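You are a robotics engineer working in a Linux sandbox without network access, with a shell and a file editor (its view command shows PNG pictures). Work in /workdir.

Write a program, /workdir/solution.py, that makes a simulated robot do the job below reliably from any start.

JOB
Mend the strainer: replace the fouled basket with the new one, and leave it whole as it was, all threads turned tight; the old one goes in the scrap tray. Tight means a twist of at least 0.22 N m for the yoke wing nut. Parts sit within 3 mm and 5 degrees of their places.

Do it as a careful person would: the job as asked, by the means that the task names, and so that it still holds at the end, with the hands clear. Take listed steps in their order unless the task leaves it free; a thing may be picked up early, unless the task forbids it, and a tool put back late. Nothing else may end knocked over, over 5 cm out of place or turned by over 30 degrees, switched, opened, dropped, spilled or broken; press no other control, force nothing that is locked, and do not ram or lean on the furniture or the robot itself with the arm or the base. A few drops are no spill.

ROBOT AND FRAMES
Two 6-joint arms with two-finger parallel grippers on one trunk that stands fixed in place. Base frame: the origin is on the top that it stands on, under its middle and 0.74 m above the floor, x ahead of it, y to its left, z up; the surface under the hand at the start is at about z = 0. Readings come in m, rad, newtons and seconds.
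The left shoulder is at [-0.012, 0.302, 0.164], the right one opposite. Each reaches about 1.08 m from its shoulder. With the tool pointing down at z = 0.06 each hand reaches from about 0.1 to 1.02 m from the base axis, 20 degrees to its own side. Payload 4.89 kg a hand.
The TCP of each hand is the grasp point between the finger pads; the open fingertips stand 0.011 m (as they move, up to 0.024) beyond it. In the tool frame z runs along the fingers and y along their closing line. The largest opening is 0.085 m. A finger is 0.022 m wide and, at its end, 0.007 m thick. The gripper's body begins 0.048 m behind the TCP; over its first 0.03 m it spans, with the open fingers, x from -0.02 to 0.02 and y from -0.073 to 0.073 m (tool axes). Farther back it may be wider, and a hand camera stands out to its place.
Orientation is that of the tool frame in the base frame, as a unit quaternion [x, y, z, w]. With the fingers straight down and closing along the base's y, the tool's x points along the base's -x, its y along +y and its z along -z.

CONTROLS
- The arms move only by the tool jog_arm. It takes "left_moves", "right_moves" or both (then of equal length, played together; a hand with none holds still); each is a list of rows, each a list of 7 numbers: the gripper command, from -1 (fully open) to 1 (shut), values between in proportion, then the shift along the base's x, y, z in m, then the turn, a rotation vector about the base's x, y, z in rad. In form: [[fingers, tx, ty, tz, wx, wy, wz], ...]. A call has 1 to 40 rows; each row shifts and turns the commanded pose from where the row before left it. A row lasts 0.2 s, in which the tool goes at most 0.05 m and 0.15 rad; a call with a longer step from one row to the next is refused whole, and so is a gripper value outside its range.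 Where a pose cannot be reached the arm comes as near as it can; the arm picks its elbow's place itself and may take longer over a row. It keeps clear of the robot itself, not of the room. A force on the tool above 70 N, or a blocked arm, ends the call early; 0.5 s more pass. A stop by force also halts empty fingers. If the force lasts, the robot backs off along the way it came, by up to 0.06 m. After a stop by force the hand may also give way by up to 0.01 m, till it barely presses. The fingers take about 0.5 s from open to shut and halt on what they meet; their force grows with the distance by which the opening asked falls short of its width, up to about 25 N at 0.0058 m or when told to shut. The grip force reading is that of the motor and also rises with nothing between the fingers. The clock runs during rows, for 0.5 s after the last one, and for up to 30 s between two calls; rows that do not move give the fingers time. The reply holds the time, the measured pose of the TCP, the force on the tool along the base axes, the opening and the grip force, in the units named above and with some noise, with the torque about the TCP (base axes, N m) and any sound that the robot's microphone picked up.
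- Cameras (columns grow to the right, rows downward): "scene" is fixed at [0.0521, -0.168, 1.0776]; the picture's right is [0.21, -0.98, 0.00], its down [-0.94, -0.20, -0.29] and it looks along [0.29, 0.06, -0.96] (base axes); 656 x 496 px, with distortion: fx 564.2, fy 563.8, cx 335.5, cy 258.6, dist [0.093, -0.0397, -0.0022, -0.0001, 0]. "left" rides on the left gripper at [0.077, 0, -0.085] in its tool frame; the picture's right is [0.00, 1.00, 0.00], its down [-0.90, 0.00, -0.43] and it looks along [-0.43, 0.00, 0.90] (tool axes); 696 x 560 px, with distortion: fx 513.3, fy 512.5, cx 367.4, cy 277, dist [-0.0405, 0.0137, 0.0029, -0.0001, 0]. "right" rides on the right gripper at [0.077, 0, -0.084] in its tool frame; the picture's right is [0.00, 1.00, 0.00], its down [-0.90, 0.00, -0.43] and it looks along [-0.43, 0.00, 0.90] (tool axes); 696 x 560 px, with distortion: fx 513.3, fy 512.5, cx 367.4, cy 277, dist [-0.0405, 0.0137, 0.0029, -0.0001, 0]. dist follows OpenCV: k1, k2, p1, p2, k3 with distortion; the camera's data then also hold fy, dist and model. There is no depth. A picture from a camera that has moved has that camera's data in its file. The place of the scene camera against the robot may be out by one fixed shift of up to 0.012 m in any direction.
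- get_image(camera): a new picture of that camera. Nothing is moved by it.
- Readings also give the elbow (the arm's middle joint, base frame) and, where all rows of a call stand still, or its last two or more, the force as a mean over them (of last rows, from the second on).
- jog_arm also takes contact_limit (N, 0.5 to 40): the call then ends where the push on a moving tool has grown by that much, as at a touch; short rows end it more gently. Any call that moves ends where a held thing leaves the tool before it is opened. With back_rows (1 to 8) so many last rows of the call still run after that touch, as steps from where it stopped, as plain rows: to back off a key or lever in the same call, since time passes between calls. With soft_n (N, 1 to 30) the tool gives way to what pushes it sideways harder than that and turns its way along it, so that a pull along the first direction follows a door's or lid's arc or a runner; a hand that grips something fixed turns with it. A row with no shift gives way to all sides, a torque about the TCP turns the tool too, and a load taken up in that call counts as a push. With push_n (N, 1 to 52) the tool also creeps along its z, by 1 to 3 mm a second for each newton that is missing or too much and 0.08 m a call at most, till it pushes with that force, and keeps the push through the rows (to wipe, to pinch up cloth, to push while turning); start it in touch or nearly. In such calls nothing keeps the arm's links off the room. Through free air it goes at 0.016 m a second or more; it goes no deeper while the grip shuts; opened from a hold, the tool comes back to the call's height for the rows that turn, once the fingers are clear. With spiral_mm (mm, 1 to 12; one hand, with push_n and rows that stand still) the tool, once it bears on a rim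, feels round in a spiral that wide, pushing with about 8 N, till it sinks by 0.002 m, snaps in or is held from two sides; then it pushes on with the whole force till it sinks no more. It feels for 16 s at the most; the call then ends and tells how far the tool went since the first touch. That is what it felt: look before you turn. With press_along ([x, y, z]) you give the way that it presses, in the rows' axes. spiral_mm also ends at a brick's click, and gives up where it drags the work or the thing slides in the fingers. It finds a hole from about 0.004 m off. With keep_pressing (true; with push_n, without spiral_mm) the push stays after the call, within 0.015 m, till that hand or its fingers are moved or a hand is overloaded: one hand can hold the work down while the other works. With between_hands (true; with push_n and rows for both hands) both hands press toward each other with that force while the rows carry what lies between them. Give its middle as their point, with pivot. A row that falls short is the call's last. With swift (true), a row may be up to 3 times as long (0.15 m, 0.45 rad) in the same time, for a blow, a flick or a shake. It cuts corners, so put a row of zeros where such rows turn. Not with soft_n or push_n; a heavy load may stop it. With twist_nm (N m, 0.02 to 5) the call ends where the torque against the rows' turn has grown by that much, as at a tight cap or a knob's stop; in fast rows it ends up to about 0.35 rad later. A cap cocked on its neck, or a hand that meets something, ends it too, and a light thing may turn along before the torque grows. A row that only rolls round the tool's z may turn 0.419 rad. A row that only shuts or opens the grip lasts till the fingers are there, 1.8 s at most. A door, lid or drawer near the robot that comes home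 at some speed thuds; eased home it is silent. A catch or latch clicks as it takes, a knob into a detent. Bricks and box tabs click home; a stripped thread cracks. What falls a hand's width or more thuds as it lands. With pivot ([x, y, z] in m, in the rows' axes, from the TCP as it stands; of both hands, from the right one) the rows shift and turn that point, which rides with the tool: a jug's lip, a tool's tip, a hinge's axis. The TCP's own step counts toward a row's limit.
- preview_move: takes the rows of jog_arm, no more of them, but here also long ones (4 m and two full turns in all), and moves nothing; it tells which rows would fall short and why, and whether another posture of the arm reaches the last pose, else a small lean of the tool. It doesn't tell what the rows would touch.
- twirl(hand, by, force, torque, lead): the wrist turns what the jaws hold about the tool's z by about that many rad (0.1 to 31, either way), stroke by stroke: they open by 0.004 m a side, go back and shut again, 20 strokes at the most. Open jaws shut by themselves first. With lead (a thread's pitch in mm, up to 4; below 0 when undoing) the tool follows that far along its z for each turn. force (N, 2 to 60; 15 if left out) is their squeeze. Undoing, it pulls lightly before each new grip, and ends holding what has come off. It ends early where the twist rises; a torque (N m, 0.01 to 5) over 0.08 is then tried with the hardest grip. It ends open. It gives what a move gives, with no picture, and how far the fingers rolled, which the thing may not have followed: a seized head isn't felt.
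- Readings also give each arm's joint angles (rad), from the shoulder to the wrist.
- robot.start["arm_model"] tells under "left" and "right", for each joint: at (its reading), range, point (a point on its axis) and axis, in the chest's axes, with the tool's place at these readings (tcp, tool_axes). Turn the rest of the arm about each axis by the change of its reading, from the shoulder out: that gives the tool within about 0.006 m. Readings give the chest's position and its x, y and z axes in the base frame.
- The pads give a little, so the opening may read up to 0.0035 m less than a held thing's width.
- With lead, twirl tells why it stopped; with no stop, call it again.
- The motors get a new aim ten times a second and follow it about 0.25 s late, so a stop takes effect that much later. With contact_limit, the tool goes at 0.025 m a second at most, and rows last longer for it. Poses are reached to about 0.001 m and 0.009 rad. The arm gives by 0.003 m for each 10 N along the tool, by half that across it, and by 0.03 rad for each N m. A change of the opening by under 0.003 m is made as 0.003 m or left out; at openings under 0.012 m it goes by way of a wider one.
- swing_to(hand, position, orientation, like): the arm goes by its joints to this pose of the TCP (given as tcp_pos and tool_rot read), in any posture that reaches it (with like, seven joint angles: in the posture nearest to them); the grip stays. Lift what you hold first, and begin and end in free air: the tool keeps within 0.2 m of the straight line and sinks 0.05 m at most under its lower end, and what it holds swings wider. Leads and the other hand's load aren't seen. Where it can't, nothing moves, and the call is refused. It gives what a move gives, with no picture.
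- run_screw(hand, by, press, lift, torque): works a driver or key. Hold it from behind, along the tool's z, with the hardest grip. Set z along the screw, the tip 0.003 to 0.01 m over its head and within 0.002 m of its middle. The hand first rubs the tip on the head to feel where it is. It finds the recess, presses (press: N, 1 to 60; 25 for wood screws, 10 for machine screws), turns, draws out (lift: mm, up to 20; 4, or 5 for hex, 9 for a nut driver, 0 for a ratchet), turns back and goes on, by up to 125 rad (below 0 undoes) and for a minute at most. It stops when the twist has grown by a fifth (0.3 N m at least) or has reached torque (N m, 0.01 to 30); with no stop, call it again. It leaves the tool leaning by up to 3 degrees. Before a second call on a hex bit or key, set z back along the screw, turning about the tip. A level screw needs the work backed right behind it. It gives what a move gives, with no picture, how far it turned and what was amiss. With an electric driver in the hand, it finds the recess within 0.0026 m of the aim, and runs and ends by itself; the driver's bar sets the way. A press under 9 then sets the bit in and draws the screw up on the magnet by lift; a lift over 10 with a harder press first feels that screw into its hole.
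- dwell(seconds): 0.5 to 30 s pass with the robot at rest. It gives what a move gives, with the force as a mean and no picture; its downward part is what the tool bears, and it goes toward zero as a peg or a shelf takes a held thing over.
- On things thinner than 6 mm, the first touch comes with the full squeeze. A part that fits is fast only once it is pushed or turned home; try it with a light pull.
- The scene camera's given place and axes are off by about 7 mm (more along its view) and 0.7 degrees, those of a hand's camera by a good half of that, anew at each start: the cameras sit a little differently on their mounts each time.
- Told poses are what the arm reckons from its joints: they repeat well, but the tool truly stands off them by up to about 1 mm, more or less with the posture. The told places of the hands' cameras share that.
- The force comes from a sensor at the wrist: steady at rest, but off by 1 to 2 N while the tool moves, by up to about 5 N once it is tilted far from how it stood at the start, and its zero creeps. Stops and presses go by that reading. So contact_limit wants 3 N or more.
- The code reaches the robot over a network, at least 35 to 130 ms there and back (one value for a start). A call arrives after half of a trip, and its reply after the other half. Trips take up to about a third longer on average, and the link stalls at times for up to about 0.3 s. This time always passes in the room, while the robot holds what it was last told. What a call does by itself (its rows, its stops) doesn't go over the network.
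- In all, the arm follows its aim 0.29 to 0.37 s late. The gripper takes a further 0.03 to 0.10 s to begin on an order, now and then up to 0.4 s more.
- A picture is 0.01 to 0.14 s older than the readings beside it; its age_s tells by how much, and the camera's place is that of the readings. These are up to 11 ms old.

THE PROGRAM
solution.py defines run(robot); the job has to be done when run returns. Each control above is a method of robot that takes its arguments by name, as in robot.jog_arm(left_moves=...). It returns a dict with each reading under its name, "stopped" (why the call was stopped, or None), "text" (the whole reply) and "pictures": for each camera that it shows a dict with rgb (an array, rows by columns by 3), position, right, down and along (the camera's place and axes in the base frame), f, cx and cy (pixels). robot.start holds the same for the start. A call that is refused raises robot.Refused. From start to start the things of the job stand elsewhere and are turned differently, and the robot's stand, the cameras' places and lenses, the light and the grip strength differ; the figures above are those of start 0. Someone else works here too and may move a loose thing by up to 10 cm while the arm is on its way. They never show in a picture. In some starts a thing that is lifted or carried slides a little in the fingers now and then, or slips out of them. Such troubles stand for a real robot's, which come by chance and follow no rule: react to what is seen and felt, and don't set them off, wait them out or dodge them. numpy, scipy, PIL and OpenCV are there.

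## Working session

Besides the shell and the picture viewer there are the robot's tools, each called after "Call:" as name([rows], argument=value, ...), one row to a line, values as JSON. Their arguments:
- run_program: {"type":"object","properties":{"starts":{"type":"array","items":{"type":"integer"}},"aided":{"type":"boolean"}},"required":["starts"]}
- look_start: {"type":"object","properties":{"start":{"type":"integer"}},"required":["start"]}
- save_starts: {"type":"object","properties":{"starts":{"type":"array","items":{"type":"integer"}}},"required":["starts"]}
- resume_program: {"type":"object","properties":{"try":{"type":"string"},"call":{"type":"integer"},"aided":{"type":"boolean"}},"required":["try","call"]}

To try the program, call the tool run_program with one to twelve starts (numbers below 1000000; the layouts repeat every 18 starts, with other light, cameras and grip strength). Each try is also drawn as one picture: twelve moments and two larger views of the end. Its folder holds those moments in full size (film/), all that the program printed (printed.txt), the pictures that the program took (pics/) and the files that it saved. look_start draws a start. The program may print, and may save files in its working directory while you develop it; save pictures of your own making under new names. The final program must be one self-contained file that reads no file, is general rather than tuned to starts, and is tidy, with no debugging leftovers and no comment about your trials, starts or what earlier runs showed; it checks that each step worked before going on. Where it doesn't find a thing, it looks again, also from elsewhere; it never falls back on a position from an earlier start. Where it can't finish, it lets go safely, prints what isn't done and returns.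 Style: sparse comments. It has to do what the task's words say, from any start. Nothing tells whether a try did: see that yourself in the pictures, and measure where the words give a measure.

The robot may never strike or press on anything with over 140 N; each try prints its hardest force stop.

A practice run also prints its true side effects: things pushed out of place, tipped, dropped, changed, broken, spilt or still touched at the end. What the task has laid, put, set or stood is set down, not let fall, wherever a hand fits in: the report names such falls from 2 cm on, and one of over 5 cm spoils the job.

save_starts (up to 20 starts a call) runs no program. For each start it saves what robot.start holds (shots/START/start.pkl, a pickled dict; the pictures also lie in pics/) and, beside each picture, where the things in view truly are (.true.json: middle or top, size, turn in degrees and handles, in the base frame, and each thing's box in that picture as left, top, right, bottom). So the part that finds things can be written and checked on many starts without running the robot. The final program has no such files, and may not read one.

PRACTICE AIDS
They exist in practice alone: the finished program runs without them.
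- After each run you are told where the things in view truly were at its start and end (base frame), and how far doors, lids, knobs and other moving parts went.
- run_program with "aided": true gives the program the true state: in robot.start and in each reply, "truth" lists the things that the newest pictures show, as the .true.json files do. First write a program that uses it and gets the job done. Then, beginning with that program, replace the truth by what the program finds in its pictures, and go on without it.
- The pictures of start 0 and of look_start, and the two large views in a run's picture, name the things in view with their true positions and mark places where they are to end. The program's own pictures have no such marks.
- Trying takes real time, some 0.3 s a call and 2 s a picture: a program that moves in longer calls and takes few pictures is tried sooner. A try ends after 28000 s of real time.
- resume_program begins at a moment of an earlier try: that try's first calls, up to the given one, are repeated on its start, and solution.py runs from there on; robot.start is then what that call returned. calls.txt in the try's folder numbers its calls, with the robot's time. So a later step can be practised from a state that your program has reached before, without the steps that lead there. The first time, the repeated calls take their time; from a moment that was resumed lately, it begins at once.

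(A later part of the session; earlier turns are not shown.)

```bash
cd /workdir; cat src/c_job.py | sed -n 1,420p
```

```text
# ---------------------------------------------------------------- the job

CARRY = 0.208
PITCH = 1.25 * MM
THREAD = 8 * MM
TIGHT = 0.55
FOUND, CERTAIN = 0.3, 0.42
FLAT = (0.004, 0.004, 0, 0, 0, 0.1)
CELL = 0.005
GRID = np.stack(np.meshgrid(np.arange(0.0, 0.6, CELL), np.arange(-0.74, 0.48, CELL), [0]), -1)[:, :, 0]
SURVEY = [(0.28, -0.12), (0.28, 0.16), (0.29, -0.34), (0.30, -0.56), (0.20, -0.12), (0.22, 0.1)]

# The fingers close on a point of the part along one of its axes, and their tips go so deep past that point.
# ROUND: along any line across its z axis. ROUGH: along any level line, just to move it to where there is room.
# A part is fitted only from a grip along its y axis.
ROUND, ROUGH = 3, 4
Grip = namedtuple('Grip', 'axis point depth width opening')
NUT_GRIPS = (Grip(1, (0, 0, 0.006), 0.004, 0.018, 0.056), Grip(1, (0, 0, 0.006), 0.004, 0.018, 0.028),
             Grip(0, (0, 0, 0.017), 0.008, 0.042, 0.056),
             *(Grip(ROUGH, (0, 0, 0.009), 0.007, 0.012, opening) for opening in (0.056, 0.036)))
YOKE_GRIPS = (Grip(1, (0, 0, 0.006), 0.004, 0.022, 0.045), Grip(2, (0, 0, 0.006), -0.002, 0.012, 0.024),
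              *(Grip(ROUGH, (x, 0, 0.006), 0.004, 0.012, 0.045) for x in (0, 0.03, -0.03, 0.058, -0.058)))
LID_GRIPS = (Grip(1, (0, 0, 0.03), 0.01, 0.048, 0.07), Grip(ROUND, (0, 0, 0.03), 0.01, 0.048, 0.07),
             Grip(ROUND, (0, 0, 0.04), 0.008, 0.048, 0.066), Grip(ROUND, (0, 0, 0.003), 0.001, 0.061, 0.08))
BASKET_GRIPS = (Grip(1, (0, 0, 0.109), 0.01, 0.008, 0.03), Grip(ROUND, (0, 0, 0.07), 0.008, 0.057, 0.08),
                *(Grip(ROUND, (0, 0, z), 0.008, 0.057, 0.072) for z in (0.045, 0.02)))

# How a part may lie: its tilt and its roll about its own axis, in degrees.
NUT_POSES = (0, 0), (90, 0), (122, 0), (150, 0), (180, 0), (45, 90)
YOKE_POSES = (0, 0), (90, 0), (25, 90), (60, 90)
LID_POSES = (0, 0), (20, 0), (40, 0), (125, 0), (180, 0)
BASKET_POSES = (0, 0), (90, 0), (90, 45), (90, 90), (90, 135), (30, 0), (30, 90), (125, 45)
PITCHES = 0, 0.25, -0.25, 0.5, -0.5, 0.8, 1.05


class Part:
    """A loose part. seat: its place on the pot; entry: the height at which it meets the pot on the way there."""

    def __init__(self, name, shape, seat, entry, grips, poses):
        self.name, self.shape, self.grips, self.grip = name, shape, grips, grips[0]
        self.seat, self.entry = np.array(seat) * MM, entry * MM
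        self.poses = [Rot.from_euler('XZ', pose, degrees=True).as_matrix() for pose in poses]
        self.body = None
        self.seated, self.lost = True, False

    def grasps(self, grip, pitches):
        """The tool poses for a grip; a pitch above zero leans the hand with its camera upward."""
        body = self.body
        if grip.axis < ROUND:
            lines = np.outer([1, -1], body.R[:, grip.axis])
        else:
            level = unit(np.cross(body.R[:, 2], UP) if body.tilt > 0.1 else body.R[:, 0] * [1, 1, 0])
            lines = [turn((UP if grip.axis == ROUGH else body.R[:, 2]) * a) @ level for a in np.arange(16) * PI / 8]
        for y in (unit(line * [1, 1, grip.axis != 0]) for line in lines if abs(line[2]) < 0.6):
            z = unit(y * y[2] - UP)
            for pitch in pitches:
                R = np.column_stack([np.cross(y, z), y, z]) @ turn(0, pitch, 0)
                tip = body.world(grip.point) + grip.depth * R[:, 2]
                floor = body.bottom + 0.0015 + abs(R[2, :2]) @ [0.011, grip.width / 2 + 0.007]
                tip += R[:, 0] * np.clip(max(floor - tip[2], 0) * R[2, 0] / (R[2, 0] ** 2 + 0.01), -0.006, 0.006)
                tip[2] = max(tip[2], floor)
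                yield tip - fingertip(grip.width) * R[:, 2], R

    def grasp_like(self, R):
        """The tool pose for its present grip that is nearest to this orientation."""
        return max(self.grasps(self.grip, PITCHES), key=lambda pose: (pose[1] * R).sum())

    def pose_in_hand(self, p, R):
        """Its pose in the tool frame once the fingers have closed: they centre it, and turn a bar along their pads."""
        point, own = (self.body.world(self.grip.point) - p) @ R * [1, 0, 1], R.T @ self.body.R
        if self.grip.axis == ROUGH and self.shape is YOKE:
            own = turn(0, 0, -wrap(heading(own[:, 0]), PI)) @ own
        return point - own @ self.grip.point, own

    def run_up(self, p, R):
        """From how far back along its axis the tool comes to a grasp, so as to start above the part."""
        top = 0.175 if self.seated else 0.0
        return np.clip((max(top, self.body.corners[:, 2].max()) + 0.035 - p[2]) / max(-R[2, 2], 0.1), 0.035, 0.1)

    def free_body(self, play, axes=np.eye(3)):
        """A copy of its body for a fit; the turn of the level lid cannot be seen."""
        blind = self.shape is LID and self.body.tilt < 0.2
        return Body(self.shape, self.body.p, self.body.R, np.multiply(play, [1, 1, 1, 1, 1, not blind]), axes)


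def squeeze(gaps, wanted):
    """A cost for the least of the gaps falling short of what is wanted."""
    return 3 * max(0.0, 1 - gaps.min() / wanted) if gaps.min() > 0 else np.inf


def best(*bodies):
    return max(bodies, key=lambda body: body.score)


class Job:
    def __init__(self, robot):
        self.robot, self.arm, self.camera = robot, Arm(robot, 'right'), Camera()
        self.nuts = [Part('wing nut', NUT, (x, 0, 171), STUD_TOP, NUT_GRIPS, NUT_POSES) for x in (STUD_X, -STUD_X)]
        self.yoke = Part('yoke', YOKE, (0, 0, 159), STUD_TOP, YOKE_GRIPS, YOKE_POSES)
        self.lid = Part('lid', LID, (0, 0, 119), 125, LID_GRIPS, LID_POSES)
        self.old = Part('fouled basket', FOULED, (0, 0, 24), 125, BASKET_GRIPS, BASKET_POSES)
        self.new = Part('new basket', BASKET, (0, 0, 24), 125, BASKET_GRIPS, BASKET_POSES)
        self.new.seated = False
        self.parts = [*self.nuts, self.yoke, self.lid, self.old, self.new]
        self.pot = self.tray = self.held = self.in_hand = None
        self.studs, self.clutter, self.wall = [], [], 0.55
        self.setbacks, self.picked = 0, []
        self.bare = np.zeros(GRID.shape[:2], bool)

    # ---- looking

    def follow_hand(self):
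        if self.held:
            p, R = self.in_hand
            self.held.body = Body(self.held.shape, self.arm.p + self.arm.R @ p, self.arm.R @ R)

    def look(self):
        arm = self.arm
        picture = self.robot.get_image(camera=arm.side)['pictures'][arm.side]
        self.follow_hand()
        return View(picture, self.camera, Body(fingers(round(arm.width, 3)), arm.p, arm.R))

    def vantage(self, spot, height):
        """A point above a spot, or as near to that as the robot's body and the wall allow."""
        nearest, farthest = 0.28 if spot[1] < -0.25 else 0.19, np.clip(self.wall - 0.245, 0.28, 0.42)
        return np.clip([*spot[:2], height], (nearest, -0.6, 0), (farthest, 0.2, 1))

    def overlook(self, spot, height=0.45, opening=0.085):
        """A view straight down on a spot of the table, or from as near to that as the arm allows."""
        R = pointing(0, np.arctan2(0.43, 0.9))
        centre = self.arm.swung(wrist(self.vantage(spot, height) - R @ [0.077, 0, -0.084], R))
        self.go(centre + WRIST * R[:, 2], R, None if self.held else opening)
        return self.look()

    def look_round(self, spot):
        """Views of a spot from three sides."""
        p, views = self.arm.swung(self.vantage(spot, 0.25 + 0.06 * (spot[2] > 0.1))), []
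        for roll in (-2.1, 0, 2.1):
            self.go(p, pointing(self.arm.swing(p) - roll), 0.085)
            views.append(self.look())
        return views

    def scan(self, view, bodies):
        """Which cells of the table the view shows past these bodies, and which of those look bare."""
        shown = np.zeros(self.bare.size, np.uint8)
        shown[view.visible(GRID.reshape(-1, 3), [view.hand, *bodies])] = 1
        pixels = view.project(GRID)
        shown = view.inside(pixels) & (cv2.erode(shown.reshape(self.bare.shape), np.ones((5, 5))) > 0)
        return shown, shown & (view.sample(view.clutter[None], 0, pixels) == 0)

    def map_table(self, views, bodies):
        """Notes the bare table. What stands at its back is taken to rise steeply, with a wall close behind it."""
        shown, self.bare = np.any([self.scan(view, bodies) for view in views], axis=0)
        unknown = (shown & ~self.bare & (GRID[..., 0] > 0.27)).astype(np.uint8)
        unknown = cv2.morphologyEx(cv2.morphologyEx(unknown, cv2.MORPH_CLOSE, np.ones((3, 3))),
                                   cv2.MORPH_OPEN, np.ones((3, 3)))
        count, labels = cv2.connectedComponents(unknown)
        for foot in (GRID[labels == i] / MM for i in range(1, count)):
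            if len(foot) > 200:
                wedge = np.vstack([foot, foot + [170, 0, 0], foot + [170, 0, 280]])
                self.clutter.append(Body(Shape(hidden=[wedge]), np.zeros(3)))
                self.bare &= self.clutter[-1].gaps(GRID) > MM
        if self.clutter:
            self.wall = min(body.corners[:, 0].min() for body in self.clutter) + 0.26
        self.clutter.append(Body(UNSEEN_CORNER, (self.wall, 0, 0)))

    def room(self, points):
        """How far the bare table reaches round each point."""
        bare = cv2.medianBlur(self.bare.astype(np.uint8), 3)
        x, y = np.moveaxis(np.round((points - GRID[0, 0])[..., :2] / CELL).astype(int), -1, 0)
        return cv2.distanceTransform(bare, cv2.DIST_L2, 5)[y, x] * CELL

    def bodies(self, *left_out):
        return [part.body for part in self.parts if part.body and not part.lost and part not in left_out]

    def around(self, part):
        """The bodies that may hide a part."""
        hollow = (part.seated or part.lost) and part.seat[2] < 0.1
        return self.bodies(part) + ([Body(BORE, self.pot.p), *self.studs] if hollow else [self.pot])

    def seat(self, part):
        """Where the part belongs on the pot."""
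        a, b = (stud.p for stud in self.studs)
        if part.entry < 0.15:
            a, b = self.pot.world([(STUD_X * MM, 0, 0), (-STUD_X * MM, 0, 0)])
        p = (a + b) / 2 + (a - b) * part.seat[0] / (2 * STUD_X * MM) + UP * part.seat[2]
        return Body(part.shape, p, turn(0, 0, heading(a - b)), FLAT)

    def place_pot(self, pot):
        for part in self.parts:
            if part.seated and part.body:
                part.body.p, part.body.R = pot.world(self.pot.local(part.body.p)), pot.R @ self.pot.R.T @ part.body.R
        self.pot = pot
        self.studs = [Body(STUD, pot.world([x * MM, 0, 0]), pot.R, (0.5 * MM, 0.5 * MM, 0, 0, 0, 0))
                      for x in (STUD_X, -STUD_X)]

    def see_pot(self, view):
        pot = self.pot.moved()
        refine([view], [pot], self.bodies(), reach=3)
        if pot.score < 0.25:
            guesses = [Body(shape, self.pot.p, self.pot.R, FLAT) for shape in (POT, STRAINER)]
            found = best(*(search(view, guess, 0.12, 0.7) for guess in guesses))
            if found.score < 0.25:
                raise Trouble('the pot is not in sight')
            pot = Body(POT, found.p, found.R, FLAT)
        self.place_pot(pot)
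        refine([view], self.studs, self.bodies(), reach=1.5)

    def see_tray(self, view):
        others = [self.pot, *self.bodies()]
        tray = best(fitted([view], self.tray, others), search(view, self.tray, 0.15, PI / 2, others=others))
        if tray.score > FOUND:
            self.tray = tray
        return tray.score > FOUND

    def see(self, view, part, radius):
        """Updates a part's pose from a view, looking within a radius if it is not where it was."""
        others, guess = self.around(part), part.free_body(FLAT)
        body = fitted([view], guess, others)
        sharp = body.outline > 0.6
        stayed = (sharp or body.score > 0.2) and norm(body.p - guess.p) < 0.003
        if body.score < CERTAIN and not (sharp and stayed):
            other = search(view, guess, radius, PI / 2 * bool(guess.play[5]), others=others)
            if other.score > max(FOUND, body.score + 0.05 * stayed):
                body = other
        if stayed or body.score > FOUND:
            part.body = body
        return part.body is body

    def see_held(self, view):
        """Measures how the held part sits in the fingers."""
        part, arm = self.held, self.arm
        guess = part.free_body((0.003, 0.001, 0.003, 0.005, 0.05, 0.1), arm.R)
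        body = guess.moved()
        refine([view], [body], reach=5)
        for axis in arm.R.T[1:2 + (part.shape is NUT)]:
            if body.score < CERTAIN:
                body = best(body, search(view, guess, 0.02, 0.6, axis))
        if body.score < 0.25:
            raise Trouble(f'the {part.name} is not seen in the fingers')
        # One picture tells the distance poorly, so a small change of height is not believed.
        rise = guess.middle[2] - body.middle[2]
        if abs(rise) < 0.002:
            ray = body.middle - view.p
            body = body.moved(ray * rise / ray[2])
        part.body = body
        self.in_hand = (body.p - arm.p) @ arm.R, arm.R.T @ body.R

    def survey(self):
        """Finds the strainer, the new basket and the tray, and calibrates the camera on the strainer."""
        found, views = {shape: Body(shape, np.zeros(3)) for shape in (STRAINER, BASKET, TRAY)}, []
        for spot in SURVEY:
            views.append(view := self.overlook(spot))
            if self.camera.table is None:
                self.camera.table = np.median(view.chroma[:view.size[1] * 2 // 3].reshape(-1, 2), axis=0)
            for shape, known in found.items():
                if known.score < CERTAIN:
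                    guess = Body(shape, [*view.p[:2], 0], play=(0.01, 0.01, 0.003, 0, 0, 0.2))
                    found[shape] = best(known, search(view, guess, 0.38, PI / 2))
            known = [body for body in found.values() if body.score > FOUND]
            if len(views) > 3 and len(known) == 3:
                break
            self.arm.mind(np.vstack([np.zeros(3), *(body.corners for body in known)]))
            self.arm.least_swing += 0.1
        else:
            raise Trouble('the strainer, the new basket and the tray were not all found')
        for body in known:
            body.p[2] = 0
        self.new.body, self.tray = found[BASKET], found[TRAY]
        self.calibrate(found[STRAINER])
        self.map_table(views, [self.pot, self.tray, *self.bodies()])

    def calibrate(self, strainer):
        views = []
        for quarter, side, z in ((1.5, 0.02, 0.31), (0.5, -0.02, 0.25), (-0.5, -0.03, 0.28), (-1.5, 0.02, 0.24)):
            R = pointing(self.arm.swing(strainer.p) - quarter * PI / 2)
            self.go(strainer.p + UP * z + R[:, 1] * side, R)
            views.append(self.look())
        self.camera.bias = np.mean([view.told_p - view.hand.p for view in views], axis=0) * [1, 1, 0]
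        camera_play = np.array([0.003, 0.003, 0.006, 0.006, 0.006, 0.006])
        strainer.play = np.array([0.01, 0.01, 0.01, 0, 0, 0.02])
        seen = np.array([search(view, strainer, 0.025, 0).p for view in views])
        strainer = Body(STRAINER, seen.mean(0) * [1, 1, 0], strainer.R, (0.004, 0.004, 0, 0, 0, 0.01))
        self.camera.error[:3] += np.mean([(strainer.p - p) @ view.told_R for p, view in zip(seen, views)], axis=0)
        refine(views, [strainer], reach=6, camera_play=camera_play * [1, 1, 1, 0, 0, 0])
        self.place_pot(Body(POT, strainer.p, strainer.R, FLAT))
        shown = [*self.nuts, self.yoke, self.lid]
        for part in shown:
            part.body = self.seat(part)
            part.body = part.free_body(FLAT)
        refine(views, [self.pot, *(part.body for part in shown)], reach=4, camera_play=camera_play)
        if min(self.yoke.body.score, self.lid.body.score) < CERTAIN:
            self.camera.error = np.zeros(6)
            raise Trouble('the strainer is not where it was seen')
        self.place_pot(self.pot)
        self.lid.body.R = self.pot.R

    def hunt(self, view, part, areas):
        """The part's best fit in each area (spot, radius) for each way that it may lie; the best first."""
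        guesses = [Body(part.shape, np.zeros(3), R, (0.006, 0.006, 0.005, 0, 0, 0.15)) for R in part.poses]
        fits = [search(view, guess.resting(spot), radius, PI, others=self.around(part) + self.clutter)
                for guess in guesses for spot, radius in areas]
        return sorted((body for body in fits if body.score > 0.15), key=merit, reverse=True)

    def inspect(self, part, views, spot):
        """The pose on a spot that best explains the views, of those in which the part runs through nothing else."""
        views = sorted(views, key=lambda view: norm(view.project(spot) - view.size * [0.5, 0.35]))
        solids, fits = [Body(BORE, self.pot.p), *self.bodies(part)], []
        for _ in range(2):
            for guess in self.hunt(views[0], part, [(spot, 0.03)])[:4]:
                body = pinpoint(views, guess, self.around(part))
                skin = body.world(part.shape.skin)
                if body.bottom > -0.008 and max(np.mean(solid.gaps(skin) < -MM) for solid in solids) < 0.1:
                    fits.append(body)
            views.append(views.pop(0))
        return max(fits, key=merit, default=Body(part.shape, spot))

    def find(self, part):
        """Looks for a part that may lie anywhere, in any pose."""
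        part.lost, tried = True, [-UP]
        self.see_pot(self.overlook(self.pot.p))
        areas = [(self.seat(part).p, 0.005), *((self.pot.p + UP * z, 0.11) for z in (0.012, 0.125, 0.17))]
        for i, place in enumerate([part.body.middle, self.pot.p, *SURVEY, (0.42, 0.15), (0.42, -0.5)]):
            view = self.overlook(place, opening=0.085 if (i + self.setbacks) % 2 else 0.015)
            if not (self.new.seated or self.new.lost):
                self.see(view, self.new, 0.06)
            for hit in self.hunt(view, part, [(view.p * [1, 1, 0], 0.3), *areas])[:6]:
                spot = np.r_[hit.middle[:2], max(hit.bottom, 0)]
                if hit.score > 0.22 and norm(tried - spot).min() > 0.025:
                    tried.append(spot)
                    body = self.inspect(part, [view, *self.look_round(spot)], spot)
                    if body.score > {NUT: 0.38, LID: 0.4, YOKE: 0.5}.get(part.shape, FOUND):
                        return self.settle(part, body)
        raise Trouble(f'the {part.name} is not to be found')

    def settle(self, part, body):
        """Takes a found pose over, with what the part rests on."""
        if part.shape is YOKE and body.tilt > PI / 2:
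            body = body.moved(spin=turn(body.R[:, 0] * PI))
        seat = self.seat(part).p
        part.seated = body.tilt < 0.05 and norm((body.p - seat)[:2]) < 0.004 and body.p[2] < part.entry - 0.002
        foot = np.r_[body.corners[body.corners[:, 2].argmin(), :2], MM]
        level = max(seat[2] * part.seated, 0.012 * (self.pot.gaps(foot) < 0), 0.004 * (self.tray.gaps(foot) < 0))
        if body.bottom < level + 0.002:
            body = body.moved(UP * (level - body.bottom))
        part.body, part.lost = body, False

    def locate(self, part):
        if part.lost or not self.see(self.overlook(part.body.middle, 0.36 + part.body.bottom / 2), part, 0.15):
            self.find(part)

    # ---- planning

    def mind(self):
        self.arm.mind(np.vstack([body.corners for body in (self.pot, *self.bodies(self.held))]))

    def go(self, p, R, opening=None):
        """Travels to a pose above everything, or directly if it is close by."""
        arm = self.arm
        if opening:
            arm.open_to(opening)
        if self.pot:
            self.mind()
        height = max([CARRY, *(body.corners[:, 2].max() + 0.012 for body in self.bodies(self.held))])
        points = [UP * 0.025]
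        if self.held:
            points += [*(self.held.shape.corners @ self.in_hand[1].T + self.in_hand[0])]
        if norm((p - arm.p)[:2]) < 0.03 and norm(rotvec(R @ arm.R.T)) < 0.3:
            arm.move((p, R))
        else:
            arm.travel(p, R, height + norm(np.array(points) + WRIST * UP).max())

    def gaps(self, points, *left_out):
        """How far each point is from the things on the table, save the one in the hand."""
        fixed = Body(MAST, np.zeros(3)), Body(TRAY_WALLS, self.tray.p, self.tray.R), self.pot, *self.clutter
        return np.min([body.gaps(points) for body in (*fixed, *self.bodies(self.held, *left_out))], axis=0)

    def crowding(self, p, R, opening):
        """A cost for how near the arm comes to things at this pose; infinite if it would touch."""
        tips = fingers(opening).points @ R.T + p
        centres, radii = self.arm.balls(p, R)
        if min(tips[:, 2].min(), (centres[:, 2] - radii).min(), self.wall - (centres[:, 0] + radii).max()) < 0:
            return np.inf
        return squeeze(self.gaps(tips), 0.012) + squeeze(self.gaps(centres) - radii, 0.025)

    def pick(self, options):
        """Of options (cost, p, R, opening, run-up, ...), the cheapest that is in reach and clear of things, or None.

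        With no opening, the pose is known to be clear. Poses that were picked before in this step cost more."""
        arm, ranked = self.arm, []
        self.mind()
        for option in options:
            cost, p, R, opening, back = option[:5]
            if abs(arm.roll(p, R)) < 2.95 and arm.swing(wrist(p, R)) > arm.least_swing:
                if opening:
                    cost += 1.5 * sum(norm(p - q) < 0.01 and (R * S).sum() > 2.95 for q, S in self.picked)
                    for s in (0, back):
                        cost += self.crowding(p - s * R[:, 2], R, opening) if cost < np.inf else 0
                ranked.append((cost + 0.1 * abs(arm.roll(p, R)) + 2 * R[:2, 2] @ R[:2, 2], option))
        for cost, option in sorted(ranked, key=lambda pair: pair[0])[:60]:
            if cost < np.inf and arm.reaches(option[1], option[2], option[4]):
                self.picked.append(option[1:3])
                return option
        return None

    def free_spots(self):
        """Bare places on the table in easy reach, the best first."""
        arm, spots = self.arm, []
        self.mind()

        def distance(point):
            return norm(GRID[..., :2] - point[:2])

        margins = [self.room(GRID) - 0.055, self.gaps(GRID + UP * 0.01) - 0.075, distance(self.pot.p) - 0.15,
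                   distance(arm.base) - 0.25, 0.75 - distance(arm.base), distance(arm.base * [1, -1]) - 0.25,
                   distance(np.zeros(2)) - 0.17, 0.43 - GRID[..., 0], GRID[..., 0] - 0.14, GRID[..., 1] + 0.62,
                   0.3 * (arm.swing(GRID) - arm.least_swing - 0.03)]
        worth = np.minimum(np.min(margins, axis=0), 0.01) - 0.05 * distance(self.pot.p)
```

```bash
cd /workdir; cat src/c_job.py | sed -n 420,811p
```

```text
        worth = np.minimum(np.min(margins, axis=0), 0.01) - 0.05 * distance(self.pot.p)
        for _ in range(30):
            spot = GRID.reshape(-1, 3)[worth.argmax()]
            worth[distance(spot) < 0.04] = -np.inf
            centres, radii = arm.balls(spot + UP * 0.025, DOWN)
            if (self.gaps(centres) - radii)[-4:].min() > 0.005:
                spots.append(spot)
        return spots[:20]

    def holding_at(self, body):
        """The tool pose that puts the held part where that body is."""
        p, R = self.in_hand
        return body.p - body.R @ R.T @ p, body.R @ R.T

    def choose_place(self, spots, tilts):
        """How the held part is to rest: on one of the spots, at the first of the tilts that the hand can manage."""
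        arm, part = self.arm, self.held
        body = Body(part.shape, np.zeros(3), arm.R @ self.in_hand[1])
        axis = unit(np.cross(body.R[:, 2], UP) + 1e-9 * arm.R[:, 1]) if body.tilt < 2.9 else arm.R[:, 1]
        for tilt in tilts:
            righted, options = turn(axis * max(0.0, body.tilt - tilt)), []
            for (rank, spot), yaw in product(enumerate(spots), np.arange(-6, 6) * PI / 6):
                place = body.moved(spin=turn(0, 0, yaw) @ righted).resting(spot + UP * 0.003 * (tilt > 0))
                cost = 0.1 * rank + 0.05 * abs(yaw) + 2 * squeeze(self.gaps(place.world(part.shape.skin)) - 0.005, 0.04)
                options.append((cost, *self.holding_at(place), part.grip.opening, 0.06, place))
            if option := self.pick(options):
                return option[-1]
        raise Trouble(f'no place for the {part.name} is in reach')

    def choose_grasp(self, part, cost):
        """The best grasp: a square one if it can be, else one from which the part can be stood upright."""
        options = []
        toppled = int(part.grips is BASKET_GRIPS and part.body.tilt > 0.7)
        for rank, grip in enumerate(part.grips[:1] if part.seated else part.grips[toppled:]):
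            for p, R in part.grasps(grip, PITCHES[:1 if part.seated else None]):
                x, y, z = part.body.R[:, 2] @ R
                pitch = np.arctan2(x, -z) * (abs(y) < 0.7 and grip.axis != ROUGH)
                awkward = 0.7 * rank + 3 * (grip.axis != 1 or z > -0.95) + 20 * (grip.axis == ROUGH)
                awkward += 5 * abs(pitch - np.clip(pitch, -0.5, 1.05)) * (part is not self.old)
                opening = None if part.seated else grip.opening
                pinched = box((-0.01, 0.01), np.linspace(-0.5, 0.5, 19) * grip.opening, [fingertip(grip.width)])
                if part.seated or self.gaps(pinched @ R.T + p, part).min() > 0:
                    options.append((cost(p, R) + awkward, p, R, opening, part.run_up(p, R), grip))
        if option := self.pick(options):
            part.grip = option[-1]
            return option[1:3]
        raise Trouble(f'the {part.name} is out of reach')

    # ---- gripping and letting go

    def seize(self, part, cost=lambda p, R: 0.0, skew=lambda p, R: 0.0):
        """Closes the fingers on the part, looking at it anew before and after the last of the way."""
        arm = self.arm
        part.body = part.body or self.seat(part)
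        p, R = self.choose_grasp(part, cost)
        skew = turn(0, 0, skew(p, R))
        back = part.run_up(p, R)
        self.go(p - back * R[:, 2], skew @ R, part.grip.opening)
        for way, leeway in ((back, 0.02), (0, 0.004)):
            view = self.look()
            if part.seated:
                self.see_pot(view)
            if not self.see(view, part, 0.012 if part.seated else 0.12) and (part.shape is NUT or not part.seated):
                raise Trouble(f'the {part.name} is not where it was')
            p, R = part.grasp_like(R)
            if norm((p - way * R[:, 2] - arm.p)[:2]) > leeway or norm(rotvec(skew @ R @ arm.R.T)) > 0.35:
                raise Trouble(f'the {part.name} has moved')
            arm.move((p - way * R[:, 2], skew @ R))
            if way and arm.feel(p, skew @ R, 5):
                if norm(arm.p - p) > 0.005:
                    raise Trouble(f'the fingers met something beside the {part.name}')
                part.body.p[2] += max(arm.p[2] - p[2], 0) + MM
        self.in_hand = part.pose_in_hand(arm.p, skew @ R)
        arm.send([arm.open_to(0)])
        if not self.grips(part):
            raise Trouble(f'the fingers missed the {part.name}')

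    def grips(self, part):
        return self.arm.width > 0.003 if part.grip.axis == ROUGH else abs(self.arm.width - part.grip.width) < 0.004

    def check_grip(self):
        if not self.grips(self.held):
            raise Trouble(f'the {self.held.name} has left the fingers')

    def held_squarely(self):
        return self.held.grip.axis == 1 and self.in_hand[1][2, 2] < -0.95

    def lift(self, part):
        """Draws the gripped part off the pot or the table."""
        arm = self.arm
        way = max(part.entry - part.body.bottom, 0) * (part.body.bottom > 0.02) + 0.008
        back = part.run_up(arm.p, arm.R)
        self.held = part
        if arm.feel_to(arm.p[2] + way, 9):
            self.held = None
            raise Trouble(f'the {part.name} ' + ('does not come free' if self.grips(part) else 'has left the fingers'))
        part.seated = False
        if arm.R[2, 2] > -0.99:
            arm.move((arm.aim_p - back * arm.aim_R[:, 2], arm.aim_R))

    def pick_up(self, part):
        if self.held is not part:
            if not part.seated:
                self.locate(part)
            self.seize(part)
            self.lift(part)

    def let_go(self, body):
        """Opens, backs off and checks that the part stays where that body is, unless it is meant to tip over."""
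        arm, part = self.arm, self.held
        arm.send([arm.open_to(part.grip.opening)])
        self.held, part.body = None, body
        arm.move((arm.aim_p - part.run_up(arm.p, arm.R) * arm.aim_R[:, 2], arm.aim_R))
        if body.tilt > 0.05:
            part.lost = True
            return
        view = self.look()
        if part.seated:
            self.see_pot(view)
        if not self.see(view, part, 0.02):
            raise Trouble(f'the {part.name} did not stay where it was put')

    def hover(self, place, height):
        """Carries the held part to above a place, and looks."""
        self.go(*self.holding_at(place.moved(UP * height)))
        self.check_grip()
        view = self.look()
        if self.held_squarely():
            self.see_held(view)
        return view

    def set_down(self, place):
        arm, part = self.arm, self.held
        self.hover(place, 0.05)
        p, R = self.holding_at(place)
        arm.move((p + UP * 0.03, R), (p + UP * 0.012, R), step=0.015)
        square = self.held_squarely()
        touched = arm.feel_to(p[2] - 0.005 * square, 3.5)
        self.check_grip()
        if square and (not touched or arm.p[2] > p[2] + 0.005):
            self.bare &= norm(GRID - place.p) > 0.02
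            raise Trouble(f'the {part.name} does not come to rest where it should')
        self.let_go(place)

    def park(self, part):
        """Sets the held part on a free spot, as upright as the hand can manage."""
        tilts = [0] if self.held_squarely() else [PI] if part.grip.axis == ROUGH else [0, 0.35, 0.75, 1.57, 2, PI]
        place = self.choose_place(self.free_spots(), tilts)
        if self.held_squarely():
            room = self.room(place.middle)
            shown, bare = self.scan(self.hover(place, CARRY), [part.body])
            self.bare &= bare | ~shown | (norm((GRID - place.middle)[..., :2]) > 0.045)
            if self.room(place.middle) < min(room, 0.04):
                raise Trouble(f'the place for the {part.name} is no longer free')
        self.set_down(place)

    def fit(self, part):
        """Puts the held part in its place on the pot; where it stops short of that, it feels round for the way in."""
        arm, nut = self.arm, part.shape is NUT
        options = []
        for spin in (turn(0, 0, a) for a in np.arange(0, 2 * PI, PI / 8 if nut else PI)):
            p, R = self.holding_at(self.seat(part).moved(spin=spin))
            options.append((abs(arm.roll(p, R) + 2) if nut else norm(rotvec(spin)), p, R, None, 0.08, spin))
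        if not (option := self.pick(options)):
            raise Trouble(f'the place of the {part.name} is out of reach')
        rest = part.seat[2] + THREAD * nut
        for _ in range(3):
            p, R = self.holding_at(self.seat(part).moved(UP * (CARRY - part.seat[2]), option[-1]))
            self.go(p + R @ [-0.012, 0.02, 0], R)
            self.check_grip()
            view = self.look()
            self.see_held(view)
            self.see_pot(view)
            place = self.seat(part).moved(UP * (rest - part.seat[2]), option[-1])
            p, R = self.holding_at(place)
            if norm((p - arm.p)[:2]) > 0.035:
                continue
            over = p[2] + part.entry + 0.004 - rest
            arm.move(*[(np.r_[p[:2], arm.p[2]], R)] * 2, (np.r_[p[:2], over], R), step=0.02)
            arm.feel_to(p[2] - 0.003)
            if arm.p[2] > p[2] + 0.0025 and part is not self.new and self.grips(part):
                arm.feel_round()
            self.check_grip()
            if arm.p[2] < p[2] + 0.0025 or arm.feel_to(over, 9):
                self.check_grip()
                part.seated = True
                return self.let_go(place)
        raise Trouble(f'the {part.name} does not go into its place')

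    # ---- threads

    def regrip(self, nut, angle):
        """Opens, turns the wrist back by an angle and grips the nut again, giving way to any sideways push."""
        arm = self.arm
        shift = np.clip(arm.read('contact_force') * 0.1 * MM, -MM, MM)
        shift[2] = nut.grasp_like(arm.R)[0][2] - arm.aim_p[2]
        rows = [arm.open_to(nut.grip.opening), *arm.spin(angle), arm.row(shift), arm.open_to(0)]
        if arm.send(rows) or not self.grips(nut):
            raise Trouble('the fingers missed the wing nut')

    def threaded(self):
        """Whether the gripped nut resists a light pull; if it does not, it is left lifted a little."""
        arm = self.arm
        start = arm.aim_p[2]
        held = arm.feel_to(start + 0.005, 5) and arm.p[2] < start + 0.004
        if held:
            arm.send(arm.rows([arm.above(start)]))
        return held

    def seize_nut(self, nut, low, high):
        """Grips a nut on its stud with the wrist's roll between low and high; the hub allows a little skew."""
        def excess(p, R):
            roll = self.arm.roll(p, R)
            return roll - np.clip(roll, low, high)

        self.seize(nut, lambda p, R: 10 * abs(excess(p, R)), excess)

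    def unscrew(self, nut):
        arm = self.arm
        self.seize_nut(nut, 0.3, 2.85)
        for _ in range(24):
            if arm.send(arm.spin(PI, PITCH / 2), twist_nm=1.2):
                raise Trouble('the wing nut does not turn')
            nut.body.p[2] = min(nut.body.p[2] + PITCH / 2, nut.seat[2] + THREAD)
            if nut.body.p[2] > nut.seat[2] + THREAD - 0.2 * MM and not self.threaded():
                return self.lift(nut)
            self.regrip(nut, -PI)
        raise Trouble('the wing nut does not come off')

    def screw_down(self, nut):
        arm = self.arm
        self.seize_nut(nut, -2.85, -0.3)
        caught = False
        for _ in range(24):
            left = nut.body.p[2] - nut.seat[2]
            push = [arm.row((0, 0, -MM))] * (not caught)
            if arm.send(push + arm.spin(-PI, -PITCH / 2, 0.4 if left > 1.5 * MM else 0.25), twist_nm=0.15):
                if left > 2.5 * MM:
                    raise Trouble('the wing nut binds on its thread')
                nut.body.p[2] = nut.seat[2]
                return
            if not caught:
                start = arm.aim_p[2]
                caught = self.threaded()
                if not caught:
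                    arm.feel_to(start)
            nut.body.p[2] = max(nut.body.p[2] - caught * PITCH / 2, nut.seat[2])
            self.regrip(nut, PI)
        raise Trouble('the wing nut does not run down')

    def tighten(self, nut):
        arm = self.arm
        self.seize_nut(nut, -2.85, 0.3)
        while arm.read('joint angles')[6] < 2.9:
            twist = arm.twist()
            if twist > TIGHT:
                return
            if arm.send(arm.spin(-np.clip((TIGHT + 0.04 - twist) / 1.6, 0.04, 0.25), step=0.1)):
                break
        raise Trouble('the wing nut does not get tight')

    def leave(self, nut):
        arm = self.arm
        arm.send([arm.open_to(nut.grip.opening)])
        arm.move(arm.above(arm.p[2] + 0.035))
        view = self.look()
        self.see_pot(view)
        if not self.see(view, nut, 0.004) or norm(nut.body.p - self.seat(nut).p) > 0.002:
            raise Trouble('the wing nut is not down on the yoke')

    # ---- steps

    def in_tray(self, part):
        return not part.lost and (abs(self.tray.local(part.body.corners)) < [0.085, 0.075, 0.14]).all()

    def parked(self, part):
        return not (part.lost or self.held or part.body.tilt > 0.05 or part.body.bottom > 0.002)

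    def in_place(self, part):
        seat, body = self.seat(part), part.body
        aligned = part.shape is LID or abs(wrap(body.yaw - seat.yaw, PI)) < 0.08
        return part.seated and (part.shape is NUT or aligned and norm(body.p - seat.p) < 0.0035)

    def remove(self, part):
        if part.seated and part.shape is NUT:
            self.unscrew(part)
        if not self.parked(part):
            self.pick_up(part)
            self.park(part)
        if not self.parked(part):
            raise Trouble(f'the {part.name} does not stand upright yet')

    def scrap(self, part):
        if not (part.seated or self.held):
            self.see_tray(self.overlook(self.tray.p))
            self.locate(part)
            if self.in_tray(part):
                return
        self.pick_up(part)
        spots = self.tray.world([(x, 0, 0.004) for x in (0, 0.025, -0.025)])
        place, aimed_at = self.choose_place(spots, [0, 1.6] if self.held_squarely() else [1.6, 0.35]), self.tray.p
        if not self.see_tray(self.hover(place, CARRY)) and not self.see_tray(self.overlook(self.tray.p)):
            raise Trouble('the tray is not in sight')
        if norm(self.tray.p - aimed_at) > 0.01:
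            raise Trouble('the tray has moved')
        self.set_down(place)
        if not self.in_tray(part):
            raise Trouble(f'the {part.name} is not seen in the tray yet')

    def install(self, part):
        if not self.in_place(part):
            self.pick_up(part)
            if self.held_squarely():
                self.fit(part)
            else:
                self.park(part)
        if not self.in_place(part):
            raise Trouble(f'the {part.name} is not in its place yet')
        if part.shape is NUT:
            self.screw_down(part)
            self.leave(part)

    def fasten(self, nut):
        if not nut.seated:
            self.install(nut)
        self.tighten(nut)
        self.leave(nut)

    def recover(self, parts):
        """Gets the hand clear after a trouble. Of these parts, only one that is still held is trusted."""
        arm = self.arm
        self.follow_hand()
        if self.held and not self.grips(self.held):
            self.held = None
        for part in parts:
            part.lost = part is not self.held
        if not self.held:
            arm.send([arm.open_to(min(arm.width + 0.015, 0.085))])
        if arm.p[2] < 0.25:
            arm.feel(arm.p - 0.04 * arm.R[:, 2], arm.R, 12)

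    def attempt(self, action, *parts):
        self.picked = []
        for self.setbacks in range(10):
            try:
                for part in parts:
                    if part.lost:
                        self.find(part)
                action(*parts)
                return True
            except (Trouble, self.robot.Refused) as trouble:
                print(f'{action.__name__}: {trouble}')
                self.recover(parts)
        return False

    def steps(self):
        outer = [*self.nuts, self.yoke, self.lid]
        return [('find the parts', self.survey),
                *((f'take off the {part.name}', self.remove, part) for part in outer),
                ('put the fouled basket in the tray', self.scrap, self.old),
                *((f'put on the {part.name}', self.install, part) for part in [self.new, *outer[::-1]]),
                *(('tighten the wing nut', self.fasten, nut) for nut in self.nuts[::-1]),
                ('check that the fouled basket is in the tray', self.scrap, self.old)]

    def can_wait(self, steps):
        """Whether the first step may be left to the last one: the fouled basket is at least out of the pot."""
        return steps[0][1] == self.scrap and len(steps) > 1 and not (self.old.seated or self.held)

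    def clear_start(self):
        """Swings the left arm out of the way and draws the right hand in."""
        left, arm = Arm(self.robot, 'left'), self.arm
        way = (0.34, 0.42, 0.34), (0.28, 0.7, 0.34), (0.05, 0.84, 0.45), (-0.25, 0.78, 0.45)
        left.send(left.rows([(np.array(p), DOWN) for p in way]))
        arm.now = left.now
        reach = turn(0, 0, arm.swing(arm.p))[:, 0]
        arm.move((arm.p - reach * max(0.0, arm.p[0] - 0.4) / reach[0] + UP * (0.34 - arm.p[2]), DOWN))

    def run(self):
        arm, steps = self.arm, self.steps()
        self.clear_start()
        while steps and (self.attempt(*steps[0][1:]) or self.can_wait(steps)):
            steps.pop(0)
        if steps:
            print('Not done:', '; '.join(step[0] for step in steps))
        if self.held and not self.attempt(self.remove, self.held) and self.held:
            arm.feel_to(0)
            arm.send([arm.open_to(self.held.grip.opening)])
        arm.send(arm.rows([arm.above(0.33)]))


def run(robot):
    Job(robot).run()
```

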